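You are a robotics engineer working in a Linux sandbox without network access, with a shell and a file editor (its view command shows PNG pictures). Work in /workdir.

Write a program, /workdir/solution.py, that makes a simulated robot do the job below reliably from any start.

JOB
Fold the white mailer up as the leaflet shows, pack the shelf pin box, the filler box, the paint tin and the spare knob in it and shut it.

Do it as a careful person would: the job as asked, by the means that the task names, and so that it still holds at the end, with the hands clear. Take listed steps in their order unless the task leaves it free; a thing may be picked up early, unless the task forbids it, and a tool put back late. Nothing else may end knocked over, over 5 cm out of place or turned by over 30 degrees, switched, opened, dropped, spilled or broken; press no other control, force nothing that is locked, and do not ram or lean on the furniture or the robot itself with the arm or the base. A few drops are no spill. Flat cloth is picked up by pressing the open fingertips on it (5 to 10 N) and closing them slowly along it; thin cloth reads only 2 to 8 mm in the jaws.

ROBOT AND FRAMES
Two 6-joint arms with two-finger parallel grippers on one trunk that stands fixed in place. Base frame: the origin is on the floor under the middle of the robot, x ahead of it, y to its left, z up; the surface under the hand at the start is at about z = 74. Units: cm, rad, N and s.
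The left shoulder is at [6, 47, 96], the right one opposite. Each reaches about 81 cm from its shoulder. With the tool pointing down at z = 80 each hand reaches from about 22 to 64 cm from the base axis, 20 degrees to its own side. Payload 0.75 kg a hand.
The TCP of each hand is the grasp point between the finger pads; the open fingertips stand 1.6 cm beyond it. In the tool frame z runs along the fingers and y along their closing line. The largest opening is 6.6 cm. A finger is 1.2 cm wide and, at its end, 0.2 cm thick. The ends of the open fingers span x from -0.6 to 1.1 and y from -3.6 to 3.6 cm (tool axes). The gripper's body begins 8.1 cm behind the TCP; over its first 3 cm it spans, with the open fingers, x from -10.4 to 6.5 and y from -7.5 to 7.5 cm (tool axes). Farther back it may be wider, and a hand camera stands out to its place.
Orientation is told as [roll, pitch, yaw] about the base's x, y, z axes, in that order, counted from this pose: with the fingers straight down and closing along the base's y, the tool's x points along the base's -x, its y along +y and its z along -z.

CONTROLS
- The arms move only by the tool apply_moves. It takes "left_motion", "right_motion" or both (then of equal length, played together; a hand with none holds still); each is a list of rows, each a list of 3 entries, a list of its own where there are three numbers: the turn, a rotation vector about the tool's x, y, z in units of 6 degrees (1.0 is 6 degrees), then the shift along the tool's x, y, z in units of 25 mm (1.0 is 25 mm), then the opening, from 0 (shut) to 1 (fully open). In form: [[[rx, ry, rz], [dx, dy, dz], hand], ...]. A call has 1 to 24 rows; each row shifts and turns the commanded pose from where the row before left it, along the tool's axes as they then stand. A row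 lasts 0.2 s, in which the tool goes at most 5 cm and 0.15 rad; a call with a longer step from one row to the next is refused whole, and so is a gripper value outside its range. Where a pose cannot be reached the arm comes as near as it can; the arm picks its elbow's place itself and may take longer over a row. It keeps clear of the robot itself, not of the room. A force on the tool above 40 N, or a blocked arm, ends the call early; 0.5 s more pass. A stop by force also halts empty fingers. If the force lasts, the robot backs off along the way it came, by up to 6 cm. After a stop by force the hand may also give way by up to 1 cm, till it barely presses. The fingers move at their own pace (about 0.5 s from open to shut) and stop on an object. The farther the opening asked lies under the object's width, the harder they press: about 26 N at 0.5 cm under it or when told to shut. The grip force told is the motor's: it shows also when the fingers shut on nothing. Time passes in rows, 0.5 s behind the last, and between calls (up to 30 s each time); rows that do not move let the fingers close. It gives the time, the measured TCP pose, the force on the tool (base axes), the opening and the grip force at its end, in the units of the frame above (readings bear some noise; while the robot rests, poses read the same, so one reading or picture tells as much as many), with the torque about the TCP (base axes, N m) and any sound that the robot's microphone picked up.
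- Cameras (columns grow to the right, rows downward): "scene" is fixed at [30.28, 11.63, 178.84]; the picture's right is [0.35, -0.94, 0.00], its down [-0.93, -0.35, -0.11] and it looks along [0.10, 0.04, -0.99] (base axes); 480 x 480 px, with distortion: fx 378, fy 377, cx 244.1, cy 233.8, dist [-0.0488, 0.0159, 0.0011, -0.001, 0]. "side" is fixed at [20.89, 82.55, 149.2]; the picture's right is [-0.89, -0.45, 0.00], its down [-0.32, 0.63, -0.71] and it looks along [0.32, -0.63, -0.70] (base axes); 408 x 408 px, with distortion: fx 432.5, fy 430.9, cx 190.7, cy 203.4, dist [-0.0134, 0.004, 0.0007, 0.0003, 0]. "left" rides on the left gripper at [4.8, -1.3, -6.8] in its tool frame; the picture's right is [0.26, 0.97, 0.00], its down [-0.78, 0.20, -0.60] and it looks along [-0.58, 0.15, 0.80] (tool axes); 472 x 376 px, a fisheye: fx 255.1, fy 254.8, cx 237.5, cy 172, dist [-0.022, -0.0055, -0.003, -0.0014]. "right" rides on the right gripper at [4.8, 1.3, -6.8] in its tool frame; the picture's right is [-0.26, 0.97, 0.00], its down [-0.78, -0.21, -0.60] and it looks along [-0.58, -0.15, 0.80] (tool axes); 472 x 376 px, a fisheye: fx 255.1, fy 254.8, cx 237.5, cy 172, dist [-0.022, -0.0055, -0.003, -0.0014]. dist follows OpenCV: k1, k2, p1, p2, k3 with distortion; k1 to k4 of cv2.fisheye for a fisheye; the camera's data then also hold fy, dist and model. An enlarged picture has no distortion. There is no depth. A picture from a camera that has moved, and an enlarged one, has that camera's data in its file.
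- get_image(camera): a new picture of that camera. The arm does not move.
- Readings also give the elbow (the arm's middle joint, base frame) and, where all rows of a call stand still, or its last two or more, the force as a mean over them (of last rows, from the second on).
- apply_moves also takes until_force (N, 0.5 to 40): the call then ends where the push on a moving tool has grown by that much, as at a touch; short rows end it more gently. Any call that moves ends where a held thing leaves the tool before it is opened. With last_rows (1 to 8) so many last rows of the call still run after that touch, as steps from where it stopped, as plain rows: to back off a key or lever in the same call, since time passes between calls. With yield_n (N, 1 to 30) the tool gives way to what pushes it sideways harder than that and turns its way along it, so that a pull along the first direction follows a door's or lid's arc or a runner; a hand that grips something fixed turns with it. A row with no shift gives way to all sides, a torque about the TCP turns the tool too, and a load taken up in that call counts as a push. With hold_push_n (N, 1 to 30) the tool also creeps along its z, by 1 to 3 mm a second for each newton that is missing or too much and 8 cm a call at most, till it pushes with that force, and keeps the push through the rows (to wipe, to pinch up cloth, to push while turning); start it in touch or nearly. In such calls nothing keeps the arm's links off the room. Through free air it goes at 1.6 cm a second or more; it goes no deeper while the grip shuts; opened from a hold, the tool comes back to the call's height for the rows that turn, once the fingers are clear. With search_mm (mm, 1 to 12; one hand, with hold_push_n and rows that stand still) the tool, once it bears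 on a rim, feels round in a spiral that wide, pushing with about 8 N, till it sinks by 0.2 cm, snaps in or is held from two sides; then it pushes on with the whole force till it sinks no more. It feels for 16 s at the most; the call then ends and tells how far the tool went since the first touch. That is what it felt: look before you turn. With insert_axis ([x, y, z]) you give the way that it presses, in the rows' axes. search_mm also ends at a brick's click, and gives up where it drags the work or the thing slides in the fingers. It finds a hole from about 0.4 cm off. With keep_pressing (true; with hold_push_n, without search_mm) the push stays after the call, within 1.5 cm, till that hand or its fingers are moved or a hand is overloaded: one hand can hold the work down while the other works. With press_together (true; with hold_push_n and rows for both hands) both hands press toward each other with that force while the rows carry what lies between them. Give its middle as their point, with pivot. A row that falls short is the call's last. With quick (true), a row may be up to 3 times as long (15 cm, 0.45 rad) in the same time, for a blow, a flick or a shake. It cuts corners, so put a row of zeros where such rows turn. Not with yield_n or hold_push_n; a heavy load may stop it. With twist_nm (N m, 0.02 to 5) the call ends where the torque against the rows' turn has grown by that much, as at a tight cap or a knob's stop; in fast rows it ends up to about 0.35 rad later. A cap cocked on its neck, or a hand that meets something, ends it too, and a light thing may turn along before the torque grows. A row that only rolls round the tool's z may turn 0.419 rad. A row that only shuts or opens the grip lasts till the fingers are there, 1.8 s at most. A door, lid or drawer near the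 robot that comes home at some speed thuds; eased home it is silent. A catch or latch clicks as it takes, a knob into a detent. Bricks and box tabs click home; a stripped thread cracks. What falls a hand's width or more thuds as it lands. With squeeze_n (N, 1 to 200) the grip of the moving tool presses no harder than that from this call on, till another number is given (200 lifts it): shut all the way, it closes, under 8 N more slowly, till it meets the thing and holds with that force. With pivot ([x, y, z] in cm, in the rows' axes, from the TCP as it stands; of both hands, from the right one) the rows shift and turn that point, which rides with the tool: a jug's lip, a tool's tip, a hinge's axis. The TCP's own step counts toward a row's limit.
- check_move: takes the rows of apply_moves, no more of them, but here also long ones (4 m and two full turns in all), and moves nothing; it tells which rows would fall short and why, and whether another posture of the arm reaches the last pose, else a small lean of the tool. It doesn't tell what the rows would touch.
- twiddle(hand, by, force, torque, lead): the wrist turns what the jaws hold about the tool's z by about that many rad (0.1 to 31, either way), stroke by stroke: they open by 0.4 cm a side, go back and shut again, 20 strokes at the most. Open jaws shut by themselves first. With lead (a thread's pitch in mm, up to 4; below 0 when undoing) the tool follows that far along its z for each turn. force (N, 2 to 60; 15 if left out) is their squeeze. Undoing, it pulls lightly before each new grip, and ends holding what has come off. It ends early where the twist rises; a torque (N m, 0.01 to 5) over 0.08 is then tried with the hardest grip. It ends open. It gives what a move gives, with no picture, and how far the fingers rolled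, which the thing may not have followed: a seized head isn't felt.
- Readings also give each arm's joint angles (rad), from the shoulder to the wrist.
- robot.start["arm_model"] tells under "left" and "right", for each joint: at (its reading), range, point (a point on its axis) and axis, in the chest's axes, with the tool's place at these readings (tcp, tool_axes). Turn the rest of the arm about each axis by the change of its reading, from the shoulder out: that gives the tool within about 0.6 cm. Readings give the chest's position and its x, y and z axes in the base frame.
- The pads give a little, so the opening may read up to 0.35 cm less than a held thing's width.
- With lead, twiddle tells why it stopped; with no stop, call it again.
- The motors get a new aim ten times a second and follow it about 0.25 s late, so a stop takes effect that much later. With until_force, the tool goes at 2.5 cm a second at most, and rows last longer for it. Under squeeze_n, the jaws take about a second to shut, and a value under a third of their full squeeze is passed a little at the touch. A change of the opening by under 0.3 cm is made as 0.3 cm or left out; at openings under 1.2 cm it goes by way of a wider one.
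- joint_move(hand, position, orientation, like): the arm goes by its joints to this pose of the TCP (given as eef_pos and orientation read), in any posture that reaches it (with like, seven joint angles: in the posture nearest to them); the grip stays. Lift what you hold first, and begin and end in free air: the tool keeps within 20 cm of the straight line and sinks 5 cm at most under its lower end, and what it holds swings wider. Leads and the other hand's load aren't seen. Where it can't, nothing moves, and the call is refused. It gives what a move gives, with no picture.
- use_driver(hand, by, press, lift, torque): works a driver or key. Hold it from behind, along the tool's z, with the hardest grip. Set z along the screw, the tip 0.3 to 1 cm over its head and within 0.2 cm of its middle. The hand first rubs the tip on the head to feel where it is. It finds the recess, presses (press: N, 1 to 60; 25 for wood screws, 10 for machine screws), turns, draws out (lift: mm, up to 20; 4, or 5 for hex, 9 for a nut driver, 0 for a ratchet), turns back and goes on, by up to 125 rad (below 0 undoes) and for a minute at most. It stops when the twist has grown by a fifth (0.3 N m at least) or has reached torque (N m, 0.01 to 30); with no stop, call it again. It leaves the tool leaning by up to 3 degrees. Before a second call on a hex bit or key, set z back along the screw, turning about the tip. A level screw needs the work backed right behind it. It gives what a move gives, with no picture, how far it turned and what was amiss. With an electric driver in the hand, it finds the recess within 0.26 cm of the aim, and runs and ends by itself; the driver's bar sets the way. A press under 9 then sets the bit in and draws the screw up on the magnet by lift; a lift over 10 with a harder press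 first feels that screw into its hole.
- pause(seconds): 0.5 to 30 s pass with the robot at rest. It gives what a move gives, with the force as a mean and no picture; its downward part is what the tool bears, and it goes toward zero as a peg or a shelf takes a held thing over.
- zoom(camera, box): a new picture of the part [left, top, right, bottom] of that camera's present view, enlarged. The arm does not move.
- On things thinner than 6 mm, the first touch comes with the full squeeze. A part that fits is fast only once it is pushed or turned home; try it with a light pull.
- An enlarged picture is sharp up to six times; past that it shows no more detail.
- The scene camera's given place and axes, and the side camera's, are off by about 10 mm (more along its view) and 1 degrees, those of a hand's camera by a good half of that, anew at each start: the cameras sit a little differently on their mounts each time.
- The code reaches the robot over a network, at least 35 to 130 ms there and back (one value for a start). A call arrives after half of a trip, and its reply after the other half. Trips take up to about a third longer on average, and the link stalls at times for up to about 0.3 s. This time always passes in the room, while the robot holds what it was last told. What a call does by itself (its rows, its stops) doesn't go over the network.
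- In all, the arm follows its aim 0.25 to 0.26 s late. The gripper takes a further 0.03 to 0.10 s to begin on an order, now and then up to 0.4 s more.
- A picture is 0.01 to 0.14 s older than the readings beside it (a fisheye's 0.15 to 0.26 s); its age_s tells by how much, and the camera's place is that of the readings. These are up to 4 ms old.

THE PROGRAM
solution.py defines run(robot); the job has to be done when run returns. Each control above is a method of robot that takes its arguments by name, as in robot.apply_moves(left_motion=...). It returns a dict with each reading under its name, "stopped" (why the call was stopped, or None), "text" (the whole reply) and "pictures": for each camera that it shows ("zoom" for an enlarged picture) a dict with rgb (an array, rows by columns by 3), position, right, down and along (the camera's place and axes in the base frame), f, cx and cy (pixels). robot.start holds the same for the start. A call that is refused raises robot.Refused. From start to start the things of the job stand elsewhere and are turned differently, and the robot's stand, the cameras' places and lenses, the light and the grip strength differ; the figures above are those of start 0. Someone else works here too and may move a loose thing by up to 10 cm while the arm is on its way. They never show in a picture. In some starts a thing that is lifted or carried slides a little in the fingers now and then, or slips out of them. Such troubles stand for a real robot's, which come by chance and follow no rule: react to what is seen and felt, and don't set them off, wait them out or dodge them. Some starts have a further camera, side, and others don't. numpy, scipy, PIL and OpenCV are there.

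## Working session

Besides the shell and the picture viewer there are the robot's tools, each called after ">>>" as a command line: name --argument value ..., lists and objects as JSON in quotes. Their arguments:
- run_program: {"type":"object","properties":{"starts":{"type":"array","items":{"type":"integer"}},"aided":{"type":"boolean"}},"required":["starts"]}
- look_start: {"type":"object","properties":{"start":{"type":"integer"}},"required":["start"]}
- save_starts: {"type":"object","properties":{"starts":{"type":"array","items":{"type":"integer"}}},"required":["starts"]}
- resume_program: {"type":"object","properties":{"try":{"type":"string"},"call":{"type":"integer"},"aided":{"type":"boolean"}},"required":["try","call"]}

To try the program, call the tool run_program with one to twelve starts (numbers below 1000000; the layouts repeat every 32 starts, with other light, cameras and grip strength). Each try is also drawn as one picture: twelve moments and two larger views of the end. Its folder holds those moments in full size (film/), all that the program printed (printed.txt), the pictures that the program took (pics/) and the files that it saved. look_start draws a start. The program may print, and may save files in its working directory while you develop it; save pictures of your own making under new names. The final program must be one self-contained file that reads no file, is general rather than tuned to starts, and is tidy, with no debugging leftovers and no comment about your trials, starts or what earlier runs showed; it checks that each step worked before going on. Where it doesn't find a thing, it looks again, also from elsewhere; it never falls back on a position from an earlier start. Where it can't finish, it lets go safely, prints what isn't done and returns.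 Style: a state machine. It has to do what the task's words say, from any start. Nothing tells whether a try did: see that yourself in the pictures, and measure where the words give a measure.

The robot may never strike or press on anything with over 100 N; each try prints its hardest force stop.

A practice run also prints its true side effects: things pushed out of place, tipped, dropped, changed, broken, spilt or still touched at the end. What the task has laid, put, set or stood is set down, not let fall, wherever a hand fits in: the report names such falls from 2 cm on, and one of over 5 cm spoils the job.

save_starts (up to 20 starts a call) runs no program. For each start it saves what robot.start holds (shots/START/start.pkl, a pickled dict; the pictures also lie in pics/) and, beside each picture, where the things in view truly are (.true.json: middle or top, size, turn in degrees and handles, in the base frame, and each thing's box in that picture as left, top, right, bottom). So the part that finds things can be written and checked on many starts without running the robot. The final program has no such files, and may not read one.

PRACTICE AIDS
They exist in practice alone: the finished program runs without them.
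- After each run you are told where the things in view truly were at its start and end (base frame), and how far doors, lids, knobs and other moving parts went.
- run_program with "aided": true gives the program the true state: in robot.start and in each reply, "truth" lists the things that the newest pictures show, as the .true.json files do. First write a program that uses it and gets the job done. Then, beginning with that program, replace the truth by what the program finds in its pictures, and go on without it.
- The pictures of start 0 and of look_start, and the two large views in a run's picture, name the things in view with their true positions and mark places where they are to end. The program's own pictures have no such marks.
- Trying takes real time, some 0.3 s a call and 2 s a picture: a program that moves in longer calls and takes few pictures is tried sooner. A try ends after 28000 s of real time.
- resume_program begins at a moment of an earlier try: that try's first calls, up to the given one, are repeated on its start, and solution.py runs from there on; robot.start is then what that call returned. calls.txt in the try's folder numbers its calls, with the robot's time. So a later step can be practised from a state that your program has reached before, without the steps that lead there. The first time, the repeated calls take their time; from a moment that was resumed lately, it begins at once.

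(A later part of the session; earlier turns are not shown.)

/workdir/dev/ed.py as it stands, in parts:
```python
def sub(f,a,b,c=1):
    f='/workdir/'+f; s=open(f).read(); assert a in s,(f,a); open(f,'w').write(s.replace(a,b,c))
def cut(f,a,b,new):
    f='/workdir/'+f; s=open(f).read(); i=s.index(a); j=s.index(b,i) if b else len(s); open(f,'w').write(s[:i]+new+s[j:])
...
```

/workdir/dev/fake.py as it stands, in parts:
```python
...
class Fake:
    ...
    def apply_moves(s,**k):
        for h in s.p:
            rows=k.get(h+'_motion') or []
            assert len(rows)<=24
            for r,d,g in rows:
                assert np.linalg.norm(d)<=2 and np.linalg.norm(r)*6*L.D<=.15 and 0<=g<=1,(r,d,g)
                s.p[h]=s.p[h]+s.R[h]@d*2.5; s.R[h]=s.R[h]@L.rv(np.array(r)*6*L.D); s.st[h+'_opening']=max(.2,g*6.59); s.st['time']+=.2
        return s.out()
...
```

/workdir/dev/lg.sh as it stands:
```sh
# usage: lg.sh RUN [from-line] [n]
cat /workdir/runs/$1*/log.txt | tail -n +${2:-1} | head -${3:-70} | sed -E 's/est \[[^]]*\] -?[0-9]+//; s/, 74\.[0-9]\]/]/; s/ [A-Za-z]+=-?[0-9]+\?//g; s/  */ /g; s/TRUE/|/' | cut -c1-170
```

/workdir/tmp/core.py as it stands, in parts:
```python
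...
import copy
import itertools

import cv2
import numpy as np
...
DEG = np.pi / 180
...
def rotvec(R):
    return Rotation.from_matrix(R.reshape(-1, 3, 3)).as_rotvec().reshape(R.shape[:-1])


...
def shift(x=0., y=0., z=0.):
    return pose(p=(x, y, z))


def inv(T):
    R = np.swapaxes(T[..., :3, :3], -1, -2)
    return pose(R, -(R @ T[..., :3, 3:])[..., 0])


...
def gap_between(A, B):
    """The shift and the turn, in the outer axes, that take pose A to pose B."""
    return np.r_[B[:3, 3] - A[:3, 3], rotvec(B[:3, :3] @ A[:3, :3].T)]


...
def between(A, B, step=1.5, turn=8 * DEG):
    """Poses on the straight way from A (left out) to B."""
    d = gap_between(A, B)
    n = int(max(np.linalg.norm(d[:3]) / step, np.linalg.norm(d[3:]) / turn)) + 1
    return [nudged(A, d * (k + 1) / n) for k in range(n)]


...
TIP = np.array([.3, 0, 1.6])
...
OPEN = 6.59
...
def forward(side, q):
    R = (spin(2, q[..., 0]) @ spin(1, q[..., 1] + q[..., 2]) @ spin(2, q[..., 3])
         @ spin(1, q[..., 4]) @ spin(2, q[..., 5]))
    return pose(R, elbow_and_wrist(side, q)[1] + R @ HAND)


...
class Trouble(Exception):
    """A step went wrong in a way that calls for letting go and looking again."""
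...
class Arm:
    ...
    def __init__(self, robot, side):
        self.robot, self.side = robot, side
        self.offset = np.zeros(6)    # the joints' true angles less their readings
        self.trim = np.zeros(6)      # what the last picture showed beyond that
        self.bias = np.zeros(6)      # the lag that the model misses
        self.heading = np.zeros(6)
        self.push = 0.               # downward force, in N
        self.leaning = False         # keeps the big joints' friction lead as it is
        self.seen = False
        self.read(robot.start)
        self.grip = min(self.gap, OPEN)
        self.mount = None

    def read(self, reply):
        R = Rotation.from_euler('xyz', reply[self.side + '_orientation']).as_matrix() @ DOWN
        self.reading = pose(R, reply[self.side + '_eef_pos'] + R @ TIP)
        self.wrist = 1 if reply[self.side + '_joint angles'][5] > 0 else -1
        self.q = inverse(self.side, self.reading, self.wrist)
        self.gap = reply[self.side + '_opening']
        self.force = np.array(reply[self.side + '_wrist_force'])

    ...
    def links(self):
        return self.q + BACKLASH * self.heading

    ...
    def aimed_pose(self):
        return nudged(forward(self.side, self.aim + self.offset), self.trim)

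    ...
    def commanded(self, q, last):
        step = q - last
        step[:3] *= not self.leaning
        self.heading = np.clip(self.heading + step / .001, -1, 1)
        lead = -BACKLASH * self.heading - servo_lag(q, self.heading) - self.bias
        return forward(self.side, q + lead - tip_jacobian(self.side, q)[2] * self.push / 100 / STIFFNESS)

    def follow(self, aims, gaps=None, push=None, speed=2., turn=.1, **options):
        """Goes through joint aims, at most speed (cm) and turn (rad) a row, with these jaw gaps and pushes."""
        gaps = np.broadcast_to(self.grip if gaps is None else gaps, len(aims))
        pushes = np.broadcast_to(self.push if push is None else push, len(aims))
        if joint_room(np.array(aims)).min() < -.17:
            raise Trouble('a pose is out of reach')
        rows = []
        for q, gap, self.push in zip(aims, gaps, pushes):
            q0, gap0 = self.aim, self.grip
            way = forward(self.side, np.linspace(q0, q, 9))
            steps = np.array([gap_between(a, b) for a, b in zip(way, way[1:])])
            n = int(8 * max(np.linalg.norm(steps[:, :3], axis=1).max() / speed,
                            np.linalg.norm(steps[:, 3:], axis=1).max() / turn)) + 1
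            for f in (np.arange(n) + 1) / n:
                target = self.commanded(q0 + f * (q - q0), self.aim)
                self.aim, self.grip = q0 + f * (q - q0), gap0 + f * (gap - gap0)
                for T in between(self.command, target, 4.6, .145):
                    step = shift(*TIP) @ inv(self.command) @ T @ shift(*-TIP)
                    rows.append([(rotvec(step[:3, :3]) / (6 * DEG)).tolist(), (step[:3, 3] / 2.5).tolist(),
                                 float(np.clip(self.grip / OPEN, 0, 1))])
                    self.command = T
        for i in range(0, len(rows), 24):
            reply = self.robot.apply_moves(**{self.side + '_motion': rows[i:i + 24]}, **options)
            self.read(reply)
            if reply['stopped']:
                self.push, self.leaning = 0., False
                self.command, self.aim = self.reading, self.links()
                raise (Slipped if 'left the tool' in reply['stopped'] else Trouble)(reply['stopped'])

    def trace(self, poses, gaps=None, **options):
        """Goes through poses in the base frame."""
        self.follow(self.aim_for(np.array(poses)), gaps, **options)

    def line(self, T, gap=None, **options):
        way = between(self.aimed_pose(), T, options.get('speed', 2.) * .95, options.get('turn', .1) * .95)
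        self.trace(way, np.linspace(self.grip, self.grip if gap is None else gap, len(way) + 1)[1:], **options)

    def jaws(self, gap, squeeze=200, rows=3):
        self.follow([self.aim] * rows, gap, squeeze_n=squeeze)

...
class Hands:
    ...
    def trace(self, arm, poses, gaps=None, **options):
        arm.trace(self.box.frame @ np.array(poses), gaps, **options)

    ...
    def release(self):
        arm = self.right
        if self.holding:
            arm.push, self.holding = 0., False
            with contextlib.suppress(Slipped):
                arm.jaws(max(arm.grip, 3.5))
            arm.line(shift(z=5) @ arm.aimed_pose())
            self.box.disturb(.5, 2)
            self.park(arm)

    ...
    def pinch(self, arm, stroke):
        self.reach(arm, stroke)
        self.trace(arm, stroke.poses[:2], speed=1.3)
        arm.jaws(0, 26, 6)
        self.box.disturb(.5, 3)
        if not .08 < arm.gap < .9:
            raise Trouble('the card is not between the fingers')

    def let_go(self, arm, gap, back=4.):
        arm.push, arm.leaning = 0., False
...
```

```bash
cd /workdir && cat src/70_fold.py dev/hook.py dev/e2.py; ls runs/045_start29 runs/044_start29
```

```text
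# ---------------------------------------------------------------- folding

class Folder(Hands):

    def pry_strokes(self, angles, name, length, places, brushed=()):
        """One fingertip presses behind a crease while the other lifts the panel's edge off the table."""
        panel, strokes, leans = PANELS[name], [], (0, 0, 10, 20, 30, 40)
        for place in places:
            heel = np.where(panel.out, panel.crease - (OPEN - length) * .68 * panel.out, [place, place, 2 * HALF + .07])
            flat = about(heel, -2.8 * DEG * panel.axis) @ aimed(heel + panel.out * OPEN / 2, -EZ, panel.out)
            shapes = [{**angles, name: lean} for lean in leans]
            for T in both_ways(flat):
                poses = [shift(z=3 * (k == 0)) @ about(heel, panel.axis * lean * DEG) @ T for k, lean in enumerate(leans)]
                strokes.append(Stroke(poses, OPEN, shapes, (name, panel.parent, *brushed), name=name, rests=[heel, heel + 7 * panel.out]))
        return strokes

    def land(self, arm, T, out):
        """Sets the fingertips down with a firm push, again until they stand where they should."""
        for _ in range(3):
            self.trace(arm, [shift(z=1.2) @ T], push=0)
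            self.trace(arm, [T], push=7, speed=.3)
            arm.follow([arm.aim], push=np.clip(arm.push + .6 * (20 - arm.force[2]), 0, 12))
            servo = wrap(arm.links() - arm.aim)
            self.look(arm)
            miss = gap_between(T, self.box.hand(arm))
            print('    miss out %.2f along %.2f z %.2f tilt %.1f F %s push %.0f' % (miss[:3] @ out, miss[:3] @ np.cross(out, EZ), miss[2], miss[3:] @ np.cross(out, EZ) / DEG, arm.force.round(), arm.push))
            if -.35 < miss[:3] @ out < .85 and np.linalg.norm(miss[:2]) < 1.1 and miss[2] < .17:
                return
            arm.bias += .3 * servo

    def pry(self, stroke):
        arm, panel, box = self.left, PANELS[stroke.name], self.box
        before = box.angles[stroke.name]
        self.reach(arm, stroke)
        self.land(arm, stroke.poses[1], panel.out)
        arm.leaning = True
        arm.jaws(2.6, 12, 5)
        T = arm.aimed_pose()
        heel = apply(T, [[0, -arm.gap / 2 * np.sign(stroke.poses[1, :3, 1] @ panel.out), 0]])[0]
        axis = box.frame[:3, :3] @ panel.axis
        arm.trace([shift(z=.15 * np.sin(a)) @ about(heel, axis * a) @ T for a in np.r_[2, np.linspace(6, 38, 7)] * DEG])
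        arm.wait(2)
        self.note('lifted', snap=False)
        arm.push, arm.leaning = 0., False
        T = arm.aimed_pose()
        arm.trace([shift(z=z) @ T for z in (.5, 1, 1.5)] + [shift(z=3) @ T @ shift(z=-2)], [2.6, 2.6, OPEN, OPEN])
        box.disturb(1, 4)
        box.expect({stroke.name: max(before + 6, 12)}, 9)
        self.look(arm)

    def bend_strokes(self, name, grips, names, there, back, rest, gap, **details):
        """Pinches a panel, takes creases through the angles there and eases them back to where they will rest."""
        there, back = through(names, there), through(names, there[-1:] + back)
        return [pinch_stroke(self.box.angles, name, way, there + back, gap, peak=2 + len(there), rest=dict(zip(names, rest)), **details)
                for grip in grips for way in both_ways(grip)]

    def bend(self, stroke, push=6):
        arm, box = self.left, self.box
        self.pinch(arm, stroke)
        self.note('pinched', snap=False)
        self.trace(arm, stroke.poses[2:stroke.peak], 0, push=push)
        arm.wait(6)
        self.note('peak')
        self.trace(arm, stroke.poses[stroke.peak:], 0, push=push / 2)
        self.let_go(arm, stroke.gaps[0])
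        box.disturb(1, 5)
        box.expect(stroke.rest, 8)
        self.look(arm)

    def wall_strokes(self, wall, n, top=151):
        """Stands a wall up by its raised ear: first half way, then well past upright, with the ear flattened."""
        ear, sx, sy = wall + ' ear ' + n, SIGN[n], PANELS[wall].out[1]
        now, raised = self.box.angles[wall], self.box.angles[ear]
        if now < 30:
            grips = [on_panel(ear, (sx * 11.3, sy * 8.5), slanted(sx, sy, slant)) for slant in (60, 70)]
            return self.bend_strokes(ear, grips, [wall, ear], [(now, 52), (now + 10, 54), (70, 54)], [(38, 40)], (41, 31), 5.8)
        steep = wall == 'front' and self.box.angles['back'] < 30
        ways = [(10.2, 9.3, 0), (10.2, 9.3, 15), (10.8, 9.4, 30)] if steep else [(11.2, 9.4, 40), (11.8, 9.1, 40), (11.4, 9.3, 50)]
        there = [(max(now, 48), min(raised, 14)), (max(now, 65) + 5, 5), (max(now + 10, 92), 2), (126, 0), (top, -16)]
        grips = [on_panel(ear, (sx * x, sy * y), slanted(sx, sy, slant)) for x, y, slant in ways]
        return self.bend_strokes(ear, grips, [wall, ear], there, [(126, 0), (88, 3)], (sprung_back(top - 4), 3), 5)

    def holds(self, n):
        """How the right hand can hold the mailer at the end opposite to side n."""
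        sx = -SIGN[n]
        if self.box.angles['outer ' + 'LR'[n == 'L']] > 80:
            return np.array([pose(leaning(lean, 90 - 90 * sx, 0), (sx * x, -5.4, 4.2)) for lean, x in ((15, 5.5), (30, 4.3), (45, 3))])
        return np.array([pose(leaning(lean, 90 - 90 * sx + aside, 0), (sx * x, 0, 2 * HALF + .5 * np.sin(lean * DEG)))
                         for x in (12.5, 18.5) for lean in (20, 33, 45) for aside in (0, -25, 25)])

    def nudge_strokes(self, angles):
        """Sets the back wall upright again by a light push on the far end of the lid."""
        shapes = [{**angles, **step} for step in through(['back'], [angles['back'], 103], 4)]
        return [push_stroke('tuck', (x, 24.6), shapes, [leaning(lean, azimuth, roll)] * len(shapes),
                            max(sum(shape['back'] < 82 for shape in shapes) - 1, 0), rest={'back': 85})
                for x, lean, azimuth in ((0, 30, 90), (3, 35, 30), (-3, 35, 150)) for roll in (0, 90, 180, -90)]

    def ear_strokes(self, angles, wall, n):
        """Pushes an ear round, well past square."""
        ear, sx, sy = wall + ' ear ' + n, SIGN[n], PANELS[wall].out[1]
        now = angles[wall]
        path = through([ear, wall], [(angles[ear], now), (angles[ear] + 25, now + 4), (110, now + 2), (153, now - 2)], 9)
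        shapes, turned = [{**angles, **step} for step in path], np.array([step[ear] for step in path])
        ways = ([((20, -90), (32, 10), 180), ((30, -50), (32, 10), -45), ((40, -50), (32, 10), 135)] if wall == 'front' else
                [((48, azimuth), (35, -65), roll) for azimuth in (-30, -15) for roll in (-45, 45)])
        return [push_stroke(ear, (sx * 12.2, sy * 7.3), shapes, turning(first, last, roll, sx, turned / 153),
                            max((turned < 80).sum() - 1, 0), rest={ear: 88, wall: now - 4}, holds=self.holds(n))
                for first, last, roll in ways]

    def sweep(self, stroke):
        arm, box = self.left, self.box
        self.reach(arm, stroke)
        self.trace(arm, stroke.poses[:stroke.peak], 0, speed=1.5)
        arm.wait(5)
        self.note('peak')
        self.trace(arm, stroke.poses[stroke.peak:], 0)
        box.disturb(.5, 3)
        box.expect(stroke.rest, 8)
        self.look(arm)

    def tilt_strokes(self, angles, n):
        """Tips the mailer by its front wall onto a side's flap, which the table then creases."""
        sx, outer, strokes = SIGN[n], PANELS['outer ' + n], []
        tilts = np.r_[np.linspace(0, 50, 8), np.linspace(43, 0, 7)] * DEG
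        for slant in (0, -20):
            for grip in both_ways(on_panel('front', (sx * 3, -8.8), slanted(sx, -1, slant))):
                stroke = pinch_stroke(angles, 'front', grip, [{'front': 91}] * len(tilts), 4, peak=10, rest={'outer ' + n: 23, 'front': 84})
                stroke.poses[2:] = np.array([about(outer.crease, -outer.axis * tilt) for tilt in tilts]) @ stroke.poses[2:]
                strokes.append(stroke)
        return strokes

    def side_turns(self, n, shapes):
        """For both ways round of the hand: where along the side it works, and its turns, upright at the end."""
        turned = [shape['outer ' + n] + shape['top ' + n] + shape['inner ' + n] for shape in shapes]
        return [(y, [spin(0, np.interp(now, (110, 160), (0, aslant)) * DEG)
                     @ leaning(np.interp(now, (105, 175), (38, 0)), 90 - 90 * SIGN[n], roll * SIGN[n]) for now in turned])
                for roll, y, aslant in ((-90, -1.5, 0), (90, -3.2, 12))]

    def roll_strokes(self, angles, n):
        """The inner finger wipes the wall's top over the ears and takes the inner wall down; the outer one backs it."""
        sx, names = SIGN[n], ['outer ' + n, 'top ' + n, 'inner ' + n]
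        start = [angles[name] for name in names]
        path = through(names + ['at'], [(*start, 19.5), (max(start[0], 55), start[1] + 4, start[2] + 4, 18.6), (90, start[1] + 8, start[2] + 8, 17.8),
                                        (90, 88, min(start[2] + 14, 72), 18), (90, 90, max(start[2], 55), 18.6), (90, 90, 74, 18.9)], 5)
        shapes, strokes = [{**angles, **step} for step in path], []
        for y, turns in self.side_turns(n, shapes):
            poses, gaps = [], []
            for shape, R in zip(shapes, turns):
                T, now = bearing(names[2], (sx * shape['at'], y), shape, R), sum(shape[name] for name in names)
                T[2, 3] = max(T[2, 3], .8)
                gaps.append(np.clip(np.interp(now, (150, 185, 225), (7.6, 11, 9.05)) - sx * T[0, 3], 0, OPEN))
                poses.append(T @ shift(y=gaps[-1] / 2 * np.sign(sx * R[0, 1])))
            strokes.append(Stroke([shift(3.5 * sx, 0, 2) @ poses[0], shift(x=1.5 * sx) @ poses[0], *poses], [0, 0] + gaps, [angles] * 2 + shapes,
                                  names + ['front ear ' + n, 'back ear ' + n], name=names[2], holds=self.holds(n)))
        return strokes

    def roll(self, stroke):
        arm, box = self.left, self.box
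        self.reach(arm, stroke)
        for part in np.array_split(np.arange(len(stroke.poses)), 8):
            self.trace(arm, stroke.poses[part], stroke.gaps[part], speed=.7)
            self.note('roll ' + '/'.join('%.0f' % stroke.shapes[part[-1]][k] for k in stroke.touch[:3]))
        shut = shift(x=(8.5 - abs(stroke.poses[-1, 0, 3])) * np.sign(stroke.poses[-1, 0, 3])) @ stroke.poses[-1]
        self.trace(arm, [shut], .9, speed=.3, squeeze_n=30)
        arm.jaws(0, 30, 6)
        self.note('squeezed')
        arm.follow([arm.aim] * 4, push=10)
        self.note('pushed')
        self.let_go(arm, 3, 7)
        box.expect(dict.fromkeys(stroke.touch, 90), 4)
        self.look(arm)


# ======== dev hook
import pickle, os
np.set_printoptions(precision=2,suppress=True,linewidth=200)
TN={'front':'front wall','back':'back wall','lid':'lid','tuck':'tuck flap'}
for s_,w_ in(('L','left'),('R','right')):
    TN.update({'front ear '+s_:w_+' front ear','back ear '+s_:w_+' back ear','wing '+s_:w_+' lid wing','outer '+s_:w_+' outer wall','top '+s_:w_+' wall top','inner '+s_:w_+' inner wall'})
SN={k:''.join(w[0] for w in k.split()) if ' ' in k else k[0].upper() for k in TN}
_print=print; LOG=open('log.txt','w')
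def print(*a,**k): _print(*a,**k,file=LOG,flush=True)
class Spy:
    def __init__(s,r):
        s.r=r; s.start=r.start; s.Refused=r.Refused; s.truth={}; s.fresh=set(); s.t=0; s.n=0; s.fake=getattr(r,'fake',0) is True; s.take(r.start)
        if 'left_eef_pos' not in s.start: s.start=s.pause(seconds=.5)
    def take(s,r):
        s.t=r.get('time',s.t)
        if r.get('truth'): s.fresh={t['name'] for t in r['truth']}
        for t in r.get('truth',[]): s.truth[t['name']]=t
        if 'short' in r.get('text',''): print('  TEXT',r['text'][:300])
        if 'sound' in r: print('  SOUND',r['sound'])
        return r
    def __getattr__(s,k):
        def f(**a): s.n+=1; return s.take(getattr(s.r,k)(**a))
        return f
    def angles(s): return {k:s.truth['white mailer '+v]['now'] for k,v in TN.items() if 'white mailer '+v in s.truth}
    def spot(s): t=s.truth['white mailer']; return np.array([*t['centre'][:2],t['yaw']*DEG])
    def say(s):
        if 'white mailer' not in s.truth: return ''
        t=s.truth['white mailer']
        return 'TRUE %s %.0f%s '%(t['centre'],t['yaw'],' tilt %d'%t['tilt'] if t['tilt'] else '')+' '.join('%s=%.0f%s'%(SN[k],v,'' if 'white mailer '+TN[k] in s.fresh else '?') for k,v in s.angles().items() if abs(v)>1.5)
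IMS=[]
def keep(im,tag=''):
    im=cv2.resize(np.ascontiguousarray(im[...,::-1]),(300,int(300*im.shape[0]/im.shape[1])),interpolation=cv2.INTER_AREA); im=np.vstack([im,np.zeros((300-im.shape[0],300,3),np.uint8)])
    cv2.putText(im,'%d %s'%(len(IMS),tag),(3,14),0,.5,(0,0,255),1); IMS.append(im); k=(len(IMS)-1)//16; L=IMS[16*k:]
    cv2.imwrite('m%s.png'%(k or ''),np.vstack([np.hstack((L+[L[0]*0]*3)[i:i+4]) for i in range(0,len(L),4)]))
def drawn(P,f):
    im=P['rgb'].copy()
    for u,g in zip(f['pixels'],f['good']) if f else (): cv2.circle(im,tuple(int(v+.5) for v in u),1,(0,200,0) if g>.2 else (255,0,0),-1)
    return im
OPT=dict(truth=True,looks=False,snap=True,say=True)
_fit,_look=Tracker.fit,Tracker.look
def fit_(s,arm,P):
    s.was=s.frame; a,f=_fit(s,arm,P); s.last=(P,f); s.args=dict(picture=P,camera=a.camera,pivot=a.pivot,angles=dict(a.angles),spread=a.spread); return a,f
DUMP=open('looks.pkl','wb')
def look_(s,arm,wide=False):
    r=arm.robot
    if r.fake: s.slide=np.zeros(3); s.angles={k:(r.r.pried if v==12 else v) for k,v in s.angles.items()}; return True
    ok=_look(s,arm,wide); P,f=s.last
    if OPT['looks'] or not ok: keep(drawn(P,f),'look %d'%r.n)
    T={k:v for k,v in r.angles().items() if 'white mailer '+TN[k] in r.fresh}
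    if OPT['say'] or not ok: print('  look%d%s %s %.2f/%d est %s %.0f'%(r.n,arm.side[0],'' if ok else 'FAIL',f['share'] if f else 0,f['good'].sum() if f else 0,s.x[:2].round(1),wrap(s.x[2])/DEG),' '.join('%s=%.0f'%(SN[k],v) for k,v in s.angles.items() if (abs(v-T.get(k,v))>3 if T else abs(v)>1.5)),r.say())
    rec=dict(s.args,truth=T,n=r.n,side=arm.side,frame=s.was,spot=r.spot() if 'white mailer' in r.fresh else None)
    if OPT['truth'] and T:
        bad=any(abs(s.angles[k]-v)>6 for k,v in T.items()); s.expect(T,1.5)
        if not ok or bad:
            if not ok and 'white mailer' in r.fresh: s.disturb(.8,2,r.spot())
            pic=arm.picture; arm.picture=lambda:P; ok=_look(s,arm); del arm.picture; print('    with truth',ok,'%.2f'%(s.last[1] or {'share':0})['share']); s.expect(T,1.5); ok=True
    pickle.dump(rec,DUMP); DUMP.flush()
    return ok
Tracker.fit,Tracker.look=fit_,look_
def note(s,tag,cam='side',half=60,arm=None,at=(0,0,3),snap=True):
    r=s.robot; arm=arm or s.left
    if r.fake: return
    if OPT['snap'] and snap:
        P=r.start['pictures'].get(cam) if 'pictures' in r.start else None
        P=s.cams.get(cam) or s.cams['scene']; cam=cam if cam in s.cams else 'scene'
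        u,v=np.clip(project(P,camera_pose(P),(arm.pose()[:3,3]*.6+apply(s.box.frame,[at])[0]*.4)[None])[0],half,P['rgb'].shape[0]-half)
        keep(r.zoom(camera=cam,box=[int(x) for x in(u-half,v-half,u+half,v+half)])['pictures']['zoom']['rgb'],tag)
    else: r.get_image(camera=arm.side)
    print('  %s@%d gap %.2f Fz %.0f'%(tag,r.n,arm.gap,arm.force[2]),r.say())
Hands.note=note
_drag=Hands.drag
def drag_(s,handle,back,cell,start):
    print('drag by',handle.name,'to',SPOTS[cell]/[1,1,DEG]); _drag(s,handle,back,cell,start)
Hands.drag=drag_
def begin(robot,cls):
    r=Spy(robot); j=cls(r)
    for a in j.arms.values():
        a.resync()
        if a.gap<6.4: a.jaws(OPEN)
        a.mount=find_mount(a.picture(),a.side,a.gap)
    j.cams={}
    for c in('side','scene'):
        try: j.cams[c]=r.get_image(camera=c)['pictures'][c]
        except r.Refused: pass
    j.box.expect({k:v for k,v in r.angles().items() if v>1.5},2); print('begin',r.say())
    if r.fake: j.box.x[:3]=r.spot(); P=j.cams['scene']; v=TopView(P,camera_pose(P)); flat=dict.fromkeys(NAMES[1:],0.); j.room=Room(v,v.find(v.white,faces(flat),np.array([46,28]),32,np.arange(-180,180,5)*DEG)[0],flat); j.park(j.right); j.overview(j.left)
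    elif max(j.box.angles.values())>1.5: j.survey(r.spot(),9,r.spot()[2]+np.arange(-5,6,5)*DEG)
    else: j.survey(np.array([46,28]),32,np.arange(-180,180,5)*DEG)
    return j
def guarded(j,names,f):
    try: f()
    except Trouble as t:
        print('TROUBLE',t); j.note('trouble'); j.back_off(j.left); j.box.disturb(3,10); j.box.expect({k:j.box.angles[k] for k in names},25); j.overview(j.left)
def walls(j):
    A=lambda k:j.box.angles[k]
    for wall in('front','back'):
        for k in range(9):
            if A(wall)>82.5 or k and A(wall)>74 or wall=='back' and A('back')>60 and A('back ear R')>50: break
            n=max('LR',key=lambda n:A(wall+' ear '+n)); ear=wall+' ear '+n
            def f():
                if A(ear)<20 and A(wall)<30:
                    S=[s for m in(n if A(ear)>3 else 'LR') for s in j.pry_strokes(j.box.angles,wall+' ear '+m,5.05,(7.8*PANELS[wall].out[1],))]
                    s=j.choose(S); print('pry',s.name); j.pry(s)
                else: s=j.choose(j.wall_strokes(wall,n)); print('bend',ear,s.wrist); j.bend(s)
            guarded(j,(wall,ear),f)
        else: raise SystemExit('wall failed')
def later(j,n,k=4):
    def f():
        A=j.box.angles; C={**A,'front':85,'back':85,'back ear '+n:88,'front ear '+n:88}
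        G=[lambda:j.roll_strokes({**C,'outer '+n:23},n),lambda:j.nudge_strokes({**C,'back':72}),lambda:j.tilt_strokes(C,n),lambda:j.ear_strokes({**A,'back ear '+n:88},'front',n)]
        return [g() for g in G[:k]]
    return f
def ears(j,n):
    for wall in('back','front'):
        ear=wall+' ear '+n
        for k in range(3):
            A=j.box.angles
            if A[ear]>73: break
            def f():
                s=j.choose(j.ear_strokes(A,wall,n),later(j,n)); print('ear',ear,s.wrist); j.sweep(s)
            guarded(j,(wall,ear),f)
        else: raise SystemExit('ear failed')
def side(j,n):
    N=[k+' '+n for k in('outer','top','inner')]
    for k in range(3):
        A=j.box.angles
        if A[N[0]]>12: break
        def f(): s=j.choose(j.tilt_strokes(A,n),later(j,n,2)); print('tilt',s.wrist); j.bend(s,0)
        guarded(j,N,f)
    else: raise SystemExit('tilt failed')
    if j.box.angles['back']<83: s=j.choose(j.nudge_strokes(j.box.angles),later(j,n,1)); print('nudge',s.wrist); j.sweep(s)
    s=j.choose(j.roll_strokes(j.box.angles,n)); print('roll',s.wrist); j.roll(s)
def run(robot):
    j=begin(robot,Folder); walls(j)
    ears(j,'R'); side(j,'R'); OPT['looks']=True; j.overview(j.left)
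runs/044_start29:
calls.txt
film
film.png
log.txt
looks.pkl
m.png
m1.png
pics
printed.txt
solution.py

runs/045_start29:
calls.txt
film
film.png
log.txt
looks.pkl
m.png
pics
printed.txt
solution.py
```

View /workdir/runs/044_start29/m1.png

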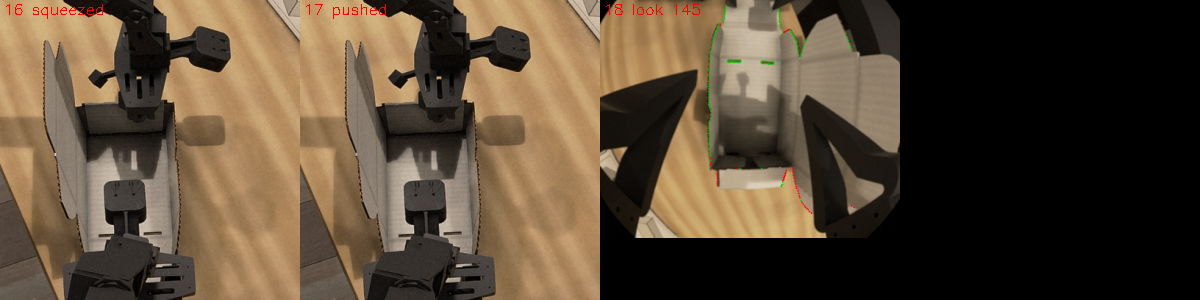

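View /workdir/runs/044_start29/m.png

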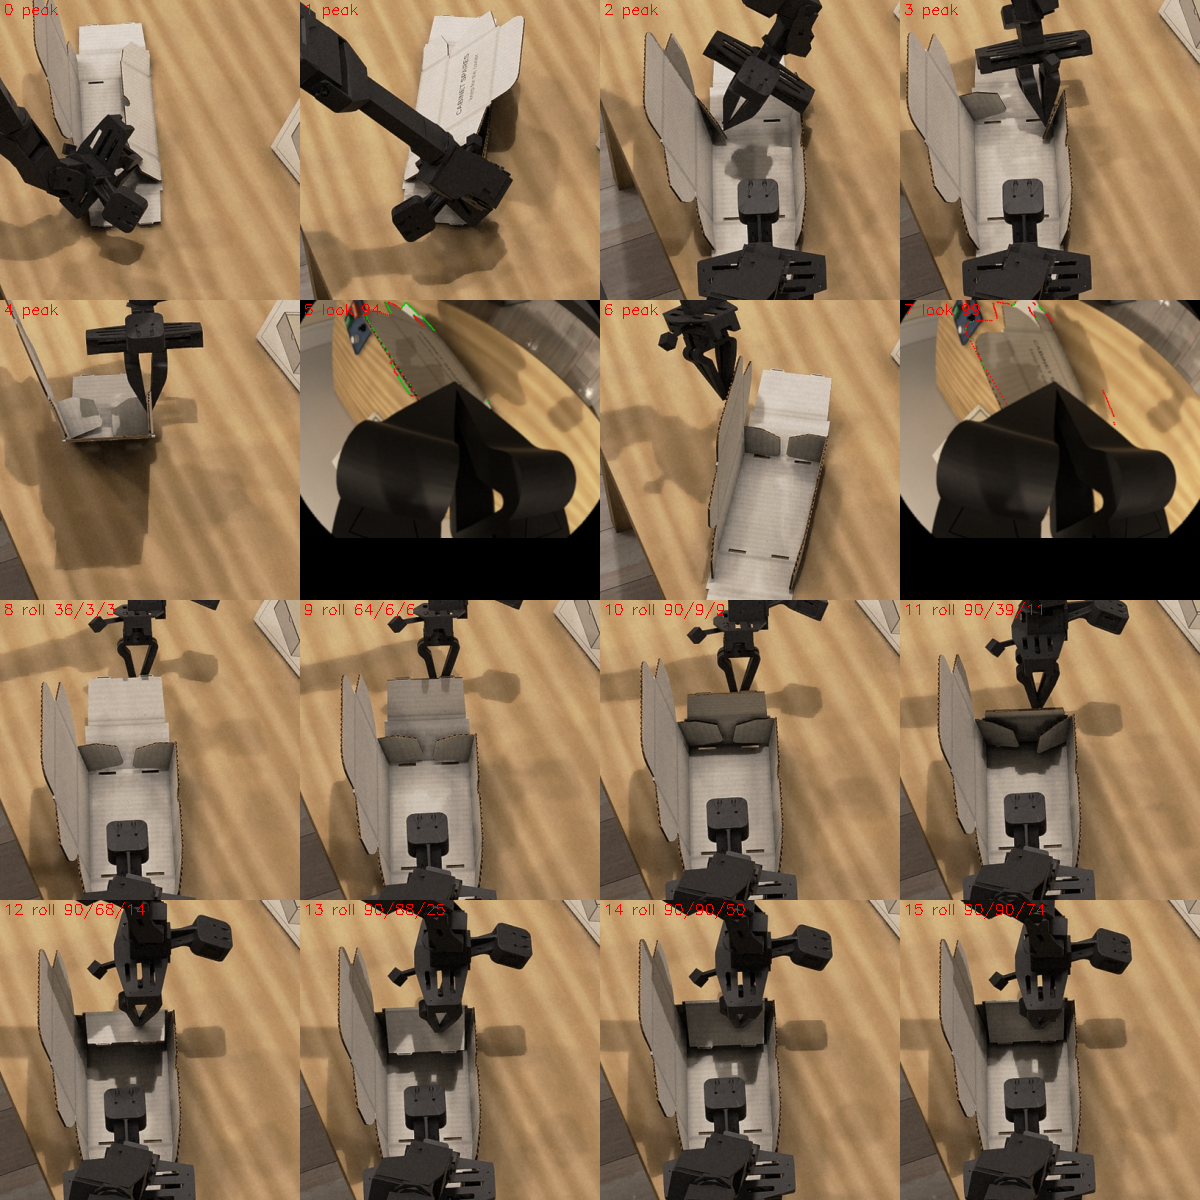

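```bash
cd /workdir && sh dev/lg.sh 044 0 90; tail -5 runs/045_start29/printed.txt
```

```text
begin | [54.3, 63.1] 68 F=80 B=79 feL=9 beL=9
 look12l 0.79/167 | [54.3, 63.1] 68 F=80 B=79 feL=9 beL=9
bend front ear L 1
 look14l 0.80/83 | [54.3, 63.1] 68 F=80 B=79 feL=9 beL=9
 pinched@17 gap 0.20 Fz 2 | [54.3, 63.1] 68 F=80 B=79 feL=9 beL=9
 peak@21 gap 0.49 Fz 13 | [53.1, 62.8] 72 F=138 B=77 feL=-5 beL=9 oL=2
 look25l 0.76/88 B=79 | [54.1, 63.0] 67 F=82 B=72 feL=4 beL=9
 with truth True 0.88
bend back ear L 1
 look28l 0.86/133 | [54.1, 63.0] 67 F=82 B=72 feL=4 beL=9
 pinched@31 gap 0.20 Fz 4 | [54.1, 63.0] 67 F=82 B=72 feL=4 beL=9
 peak@35 gap 0.54 Fz 18 | [54.3, 62.2] 63 tilt 3 F=82 B=138 feL=4 beL=-4 oL=3
 look39l 0.85/107 B=87 | [53.2, 63.7] 70 F=80 B=80 feL=5 beL=5
 with truth True 0.90
drag by front to [42. 30. 70.]
 look44l 0.74/83 | [53.2, 63.7] 70 F=80 B=80 feL=5 beL=5
 look51l 0.75/62 F=80 B=80 | [42.3, 29.8] 71 F=77 B=76 feL=5 beL=5
ear back ear R 1
 look57r 0.69/135 | [42.3, 29.8] 71 feL=5 beL=5
 held@60 gap 6.59 Fz 19 | [42.3, 29.8] 71 feL=5 beL=5
 look61l 0.87/31 | [42.3, 29.8] 71 feL=5 beL=5
 peak@64 gap 0.00 Fz -4 | [42.4, 29.8] 71 F=77 B=72 feL=5 beR=151
 look66l 0.76/100 | [42.4, 29.8] 71 feL=5 beR=88
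ear front ear R 1
 look69l 0.91/58 | [42.4, 29.8] 71 F=77 feL=5 beL=5
 peak@72 gap 0.00 Fz -5 | [42.2, 29.9] 71 F=74 feL=5 beL=5 feR=158 beR=88
 look74l 0.79/83 | [42.2, 29.9] 71 feL=5 beL=5 feR=93 beR=88
tilt 1
 look81l 0.75/90 | [42.4, 30.2] 71 F=74 B=72 feL=5 beL=5 feR=93 beR=88
 pinched@84 gap 0.20 Fz 4 | [42.3, 30.4] 72 F=91 B=71 feL=5 feR=92 beR=88
 peak@87 gap 0.20 Fz 2 | [43.3, 33.3, 81.1] 71 tilt 49 F=91 B=71 feL=5 feR=92 beR=88 oR=46 tR=2
 look91l 0.78/97 | [42.2, 29.9] 71 F=83 B=71 feL=5 feR=92 beR=88 oR=23
nudge 1
 look94l FAIL 0.54/49 | [42.2, 29.9] 71 B=71 feR=92 beR=88 oR=23
 with truth False 0.55
 peak@97 gap 0.00 Fz -1 | [45.3, 29.5] 57 F=82 B=91 L=2 beL=5 feR=92 beR=88 oR=23
 look99l FAIL 0.13/10 B=85 | [45.3, 29.5] 57 B=81 beL=5 feR=92 beR=88 oR=23
 with truth True 0.64
drag by front to [42. 22. 70.]
 look102l 0.61/58 | [45.3, 29.5] 57 F=82 B=81 feL=5 feR=92 beR=88 oR=23
 look108l 0.65/66 | [41.8, 21.6] 70 F=81 B=78 feL=5 feR=92 beR=88 oR=22
roll 1
 look115r 0.68/123 | [41.8, 21.6] 70 feL=5 beL=5 feR=92 oR=22
 held@118 gap 6.54 Fz 20 | [41.8, 21.6] 70 feL=5 beL=5 feR=92 oR=22
 look119l 0.73/87 | [41.8, 21.6] 70 feL=5 beL=5 feR=92 oR=22
 roll 36/3/3@121 gap 0.00 Fz -4 | [41.8, 21.6] 70 tilt 1 feL=5 beL=5 feR=92 beR=88 oR=36 tR=3 iR=3
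 roll 64/6/6@123 gap 0.00 Fz -3 | [41.8, 21.6] 70 tilt 2 feL=5 beL=5 feR=92 beR=88 oR=60 tR=7 iR=6
 roll 90/9/9@125 gap 0.00 Fz -4 | [41.8, 21.6] 70 tilt 3 beL=5 oL=3 feR=92 beR=91 oR=91 tR=5 iR=4
 roll 90/39/11@127 gap 1.00 Fz -2 | [41.8, 21.6] 70 tilt 1 beL=5 feR=121 beR=108 oR=94 tR=19 iR=11
 roll 90/68/14@129 gap 4.12 Fz 3 | [41.8, 21.6] 70 F=81 beL=5 feR=111 beR=104 oR=93 tR=66 iR=12
 roll 90/88/25@131 gap 4.58 Fz 6 | [41.8, 21.6] 70 F=81 beL=5 feR=93 beR=98 oR=90 tR=68 iR=44
 roll 90/90/50@133 gap 3.02 Fz 7 | [41.8, 21.6] 70 F=81 beL=5 feR=94 beR=96 oR=91 tR=63 iR=76
 roll 90/90/74@135 gap 2.52 Fz 6 | [41.8, 21.6] 70 F=81 beL=5 feR=93 beR=93 oR=91 tR=59 iR=96
 squeezed@138 gap 0.81 Fz -2 | [41.8, 21.6] 70 F=81 beL=5 feR=90 beR=90 oR=90 tR=58 iR=122
 pushed@140 gap 0.81 Fz 5 | [41.8, 21.6] 70 F=81 beL=5 feR=90 beR=90 oR=90 tR=58 iR=121
 look143l 0.72/44 oR=90 tR=90 iR=90 | [41.8, 21.7] 70 beL=5 feR=89 beR=87 oR=51 tR=36 iR=69
 with truth True 0.90
 look145l 0.71/109 | [41.8, 21.7] 70 F=81 feL=5 beL=5
    self.follow(self.aim_for(np.array(poses)), gaps, **options)
    ~~~~~~~~~~~^^^^^^^^^^^^^^^^^^^^^^^^^^^^^^^^^^^^^^^^^^^^^^^^
  File "solution.py", line 668, in follow
    raise (Slipped if 'left the tool' in reply['stopped'] else Trouble)(reply['stopped'])
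<run_path>.Trouble: stopped in row 13 (left hand): the force on the tool passed its limit at 40 N (the readings are from after the stop); the commanded pose is now the measured one
```

```bash
cd /workdir && cat dev/b.sh dev/lg.sh dev/fake.py && NOW='{"front wall":81,"back wall":78,"right front ear":90,"right back ear":88,"right outer wall":23}' AT='[41.8,21.6,70]' sh dev/b.sh e4 29 8
```

```text
# usage: b.sh EXP START [lines]
cd /workdir; cat src/[1-8]*.py > tmp/core.py; cat tmp/core.py dev/hook.py dev/$1.py > solution.py; python dev/fake.py $2 2>&1 | tail -8; tail -${3:-12} tmp/log.txt
# usage: lg.sh RUN [from-line] [n]
cat /workdir/runs/$1*/log.txt | tail -n +${2:-1} | head -${3:-70} | sed -E 's/est \[[^]]*\] -?[0-9]+//; s/, 74\.[0-9]\]/]/; s/ [A-Za-z]+=-?[0-9]+\?//g; s/  */ /g; s/TRUE/|/' | cut -c1-170
"""kinematic stand-in, only to catch python errors before a real try"""
import sys,pickle,json,runpy,os,numpy as np
sys.path.insert(0,'/workdir/dev')
import lib0 as L
class Fake:
    class Refused(Exception): pass
    fake=True; pried=22
    def __init__(s,n):
        s.start=pickle.load(open(f'/workdir/shots/{n}/start.pkl','rb')); T={}
        for c in ('scene','side','left','right'):
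            for t in json.load(open(f'/workdir/shots/{n}/pics/000_{c}.true.json'))['things']: T[t['name']]=t
        for t in T.values():
            if 'now' in t: t['now']=json.loads(os.environ.get('NOW','{}')).get(t['name'][13:],0)
            if t['name']=='white mailer' and 'AT' in os.environ: a=json.loads(os.environ['AT']); t['centre']=a[:2]+[74.1]; t['yaw']=a[2]
        s.start['truth']=list(T.values()); s.st=dict(s.start); s.st['pictures']={}
        s.p={h:np.array(s.start[h+'_eef_pos']) for h in('left','right')}; s.R={h:L.rpy(s.start[h+'_orientation']) for h in s.p}; s.n=0
    def out(s):
        s.n+=1
        for h in s.p:
            s.st[h+'_eef_pos']=list(s.p[h]); s.st[h+'_orientation']=list(L.to_rpy(s.R[h])); q=L.ik(h,s.p[h],s.R[h])
            if q is None: print('FAKE unreachable',h,s.p[h])
            elif s.st[h+'_joint angles'][5]>0 and (q[4]>2.19 or q[4]<.08 or abs(q[3])>3.05 or abs(q[5])>3.05 or q[2]>3.1): print('FAKE limit',h,q)
        return dict(s.st)
    def apply_moves(s,**k):
        for h in s.p:
            rows=k.get(h+'_motion') or []
            assert len(rows)<=24
            for r,d,g in rows:
                assert np.linalg.norm(d)<=2 and np.linalg.norm(r)*6*L.D<=.15 and 0<=g<=1,(r,d,g)
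                s.p[h]=s.p[h]+s.R[h]@d*2.5; s.R[h]=s.R[h]@L.rv(np.array(r)*6*L.D); s.st[h+'_opening']=max(.2,g*6.59); s.st['time']+=.2
        return s.out()
    def joint_move(s,hand,position,orientation,like=None): s.st[hand+'_joint angles']=like; s.p[hand]=np.array(position); s.R[hand]=L.rpy(orientation); return s.out()
    def check_move(s,**k): return {"text":"ok","stopped":None}
    def pause(s,seconds): return s.out()
    def get_image(s,camera): return {'pictures':{camera:s.start['pictures'][camera]},'stopped':None}
    def zoom(s,camera,box): return {'pictures':{'zoom':s.start['pictures'][camera]},'stopped':None}
os.chdir('/workdir/tmp'); f=Fake(int(sys.argv[1])); runpy.run_path('/workdir/solution.py')['run'](f); print('FAKE ok',f.n,'calls',f.st['time'])
FAKE ok 28 calls 38.2
begin TRUE [41.8, 21.6, 74.1] 70 F=81 B=78 feR=90 beR=88 oR=23
ridge margin 0.3437838838124889
TRUE [41.8, 21.6, 74.1] 70 F=81 B=78 feR=90 beR=88 oR=23
TRUE [41.8, 21.6, 74.1] 70 F=81 B=78 feR=90 beR=88 oR=23
TRUE [41.8, 21.6, 74.1] 70 F=81 B=78 feR=90 beR=88 oR=23
```

>>> resume_program --try "044_start29" --call 426 --aided true

```text
start 29: the program crashed; ended at 841 s after 27 calls; force stops 0; side effects: spares right side is still touched; spares right inner is still touched; spares left inner is still touched; picture: runs/046_start29/film.png
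truly, at the start (base frame, cm): white mailer middle [46.4, 25.6, 74.1], turned -66.0 degrees; shelf pin box middle [46.0, -19.1, 75.4], turned 152.0 degrees; white mailer inside top [46.8, 25.8, 74.3], turned -66.0 degrees; filler box middle [39.9, -14.3, 75.3], turned -125.0 degrees; paint tin middle [51.1, -10.9, 75.5], turned 148.0 degrees; spare knob middle [44.9, -6.6, 75.5], turned 148.0 degrees; white mailer front wall middle [38.9, 22.2, 74.1], turned to 0.0 degrees (shut 90.0, open 0.0); white mailer right front ear middle [43.4, 12.3, 74.1], turned to -0.0 degrees (shut 90.0, open 0.0); white mailer right outer wall middle [51.3, 14.9, 74.1], turned to -0.0 degrees (shut 90.0, open 0.0); white mailer left front ear middle [34.5, 32.1, 74.1], turned to -0.0 degrees (shut 90.0, open 0.0); white mailer right wall top middle [52.6, 11.9, 74.1], turned to 0.0 degrees (shut 90.0, open 0.0); white mailer left outer wall middle [41.6, 36.3, 74.1], turned to -0.0 degrees (shut 90.0, open 0.0); white mailer back wall middle [54.0, 29.0, 74.1], turned to -0.0 degrees (shut 90.0, open 0.0); white mailer right inner wall middle [53.9, 9.0, 74.1], turned to 0.0 degrees (shut 90.0, open 0.0); white mailer right back ear middle [58.3, 19.1, 74.1], turned to 0.0 degrees (shut 90.0, open 0.0); shallow blue tray middle [45.4, -13.0, 74.7], turned 148.0 degrees
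truly, at the end (base frame, cm): white mailer middle [41.9, 21.6, 74.2], turned 70.0 degrees; shelf pin box middle [46.0, -19.1, 75.4], turned 152.0 degrees; white mailer inside top [41.5, 21.8, 74.3], turned 70.0 degrees; filler box middle [39.9, -14.3, 75.3], turned -125.0 degrees; paint tin middle [51.1, -10.9, 75.5], turned 148.0 degrees; spare knob middle [44.9, -6.6, 75.5], turned 148.0 degrees; white mailer right front ear middle [48.0, 28.4, 77.3], turned to 92.6 degrees (shut 90.0, open 0.0); white mailer left inner wall middle [35.7, 4.6, 74.1], turned to 0.1 degrees (shut 90.0, open 0.0); white mailer right inner wall middle [44.2, 28.2, 77.7], turned to 94.2 degrees (shut 90.0, open 0.0); white mailer right wall top middle [44.7, 29.6, 80.1], turned to 59.7 degrees (shut 90.0, open 0.0); white mailer right outer wall middle [44.8, 29.9, 77.1], turned to 90.5 degrees (shut 90.0, open 0.0); white mailer left wall top middle [36.8, 7.5, 74.2], turned to -0.1 degrees (shut 90.0, open 0.0); white mailer right back ear middle [41.2, 30.7, 77.3], turned to 93.3 degrees (shut 90.0, open 0.0); white mailer left outer wall middle [37.9, 10.6, 74.2], turned to 0.0 degrees (shut 90.0, open 0.0); white mailer front wall middle [47.4, 19.7, 77.0], turned to 81.0 degrees (shut 90.0, open 0.0); white mailer left front ear middle [43.5, 9.5, 76.9], turned to 4.7 degrees (shut 90.0, open 0.0)
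truly, parts that move: white mailer front wall turns from 90 (shut) to 0 (open) degrees: 0 at the start, 0 to 138.5 on the way, 81 at the end; white mailer right front ear turns from 90 (shut) to 0 (open) degrees: -0 at the start, -1.4 to 158.1 on the way, 92.6 at the end; white mailer right outer wall turns from 90 (shut) to 0 (open) degrees: -0 at the start, -0 to 91.2 on the way, 90.5 at the end; white mailer left front ear turns from 90 (shut) to 0 (open) degrees: -0 at the start, -5.3 to 9.1 on the way, 4.7 at the end; white mailer right wall top turns from 90 (shut) to 0 (open) degrees: 0 at the start, 0 to 72.1 on the way, 59.7 at the end; white mailer left outer wall turns from 90 (shut) to 0 (open) degrees: -0 at the start, -0.1 to 3.2 on the way, 0 at the end; white mailer back wall turns from 90 (shut) to 0 (open) degrees: -0 at the start, -0 to 138.1 on the way, 77.8 at the end; white mailer right inner wall turns from 90 (shut) to 0 (open) degrees: 0 at the start, 0 to 94.2 on the way, 94.2 at the end
Traceback (most recent call last):
  File "solution.py", line 1603, in run
    j.trace(arm,s.poses[part],s.gaps[part],speed=.7); j.note('roll')
    ~~~~~~~^^^^^^^^^^^^^^^^^^^^^^^^^^^^^^^^^^^^^^^^^
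  File "solution.py", line 1076, in trace
    arm.trace(self.box.frame @ np.array(poses), gaps, **options)
    ~~~~~~~~~^^^^^^^^^^^^^^^^^^^^^^^^^^^^^^^^^^^^^^^^^^^^^^^^^^^
  File "solution.py", line 672, in trace
    self.follow(self.aim_for(np.array(poses)), gaps, **options)
    ~~~~~~~~~~~^^^^^^^^^^^^^^^^^^^^^^^^^^^^^^^^^^^^^^^^^^^^^^^^
  File "solution.py", line 668, in follow
    raise (Slipped if 'left the tool' in reply['stopped'] else Trouble)(reply['stopped'])
<run_path>.Slipped: stopped in row 15 (left hand): the held thing left the tool; the commanded pose is now the measured one
```

```bash
cd /workdir && cat dev/ed.py && python - <<'EOF'
exec(open('/workdir/dev/ed.py').read())
cut(A,"        rows = []\n        for q, gap, self.push","    def trace(self, poses, gaps=None, **options):",'''        targets = []
        for q, gap, self.push in zip(aims, gaps, pushes):
            q0, gap0 = self.aim, self.grip
            way = forward(self.side, np.linspace(q0, q, 9))
            steps = np.array([gap_between(a, b) for a, b in zip(way, way[1:])])
            n = int(8 * max(np.linalg.norm(steps[:, :3], axis=1).max() / speed,
                            np.linalg.norm(steps[:, 3:], axis=1).max() / turn)) + 1
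            for f in (np.arange(n) + 1) / n:
                target = self.commanded(q0 + f * (q - q0), self.aim)
                self.aim, self.grip = q0 + f * (q - q0), gap0 + f * (gap - gap0)
                targets.append((target, self.grip))
        self.play(targets, options)

    def play(self, targets, options):
        """Sends commanded poses and gaps as rows; it goes on after card has left fingers that were not to hold it."""
        while targets:
            rows, done = [], []
            for k, (target, gap) in enumerate(targets):
                way = between(self.command, target, 4.6, .145)
                if len(rows) + len(way) > 24:
                    break
                for T in way:
                    step = shift(*TIP) @ inv(self.command) @ T @ shift(*-TIP)
                    rows.append([(rotvec(step[:3, :3]) / (6 * DEG)).tolist(), (step[:3, 3] / 2.5).tolist(),
                                 float(np.clip(gap / OPEN, 0, 1))])
                    self.command = T
                    done.append(k + 1)
            reply = self.robot.apply_moves(**{self.side + '_motion': rows}, **options)
            self.read(reply)
            why, row = reply['stopped'], len(rows)
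            if why:
                self.command = self.reading
                if self.gripping or 'left the tool' not in why:
                    self.push, self.leaning, self.gripping, self.aim = 0., False, False, self.links()
                    raise (Slipped if 'left the tool' in why else Trouble)(why)
                row = min(row, int(next(iter(re.findall(r'row (\\d+)', why)), row)))
            targets = targets[max(done[row - 1] - bool(why), 1):]

''')
sub(A,"        self.seen = False\n","        self.gripping = False\n        self.seen = False\n")
sub(K,"import itertools\n","import itertools\nimport re\n")
sub(H,'''            raise Trouble('the card is not between the fingers')
''','''            raise Trouble('the card is not between the fingers')
        arm.gripping = True
''')
sub(H,'''        arm.push, arm.leaning = 0., False
        away = arm.aimed_pose() @ shift(z=-back)
        for _ in range(3):
            with contextlib.suppress(Slipped):
                arm.jaws(gap)
                return arm.line(away)
''','''        arm.push, arm.leaning, arm.gripping = 0., False, False
        arm.jaws(gap)
        arm.line(arm.aimed_pose() @ shift(z=-back))
''')
sub(H,'''            with contextlib.suppress(Slipped):
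                arm.jaws(max(arm.grip, 3.5))
''','''            arm.jaws(max(arm.grip, 3.5))
''')
sub(H,'''        arm.push, arm.leaning = 0., False
        arm.command, arm.aim''','''        arm.push, arm.leaning, arm.gripping = 0., False, False
        arm.command, arm.aim''')
EOF
grep -n contextlib src/*.py; NOW='{"front wall":81,"back wall":78,"right front ear":90,"right back ear":88,"right outer wall":23}' AT='[41.8,21.6,70]' sh dev/b.sh e4 29 3
```

```text
def sub(f,a,b,c=1):
    f='/workdir/'+f; s=open(f).read(); assert a in s,(f,a); open(f,'w').write(s.replace(a,b,c))
def cut(f,a,b,new):
    f='/workdir/'+f; s=open(f).read(); i=s.index(a); j=s.index(b,i) if b else len(s); open(f,'w').write(s[:i]+new+s[j:])
K,M,V,A,R,P,H,F,HK='src/10_kin.py src/20_model.py src/30_vision.py src/40_arm.py src/45_room.py src/50_plan.py src/60_hands.py src/70_fold.py dev/hook.py'.split()
src/10_kin.py:6:import contextlib
FAKE ok 28 calls 38.2
TRUE [41.8, 21.6, 74.1] 70 F=81 B=78 feR=90 beR=88 oR=23
TRUE [41.8, 21.6, 74.1] 70 F=81 B=78 feR=90 beR=88 oR=23
TRUE [41.8, 21.6, 74.1] 70 F=81 B=78 feR=90 beR=88 oR=23
```

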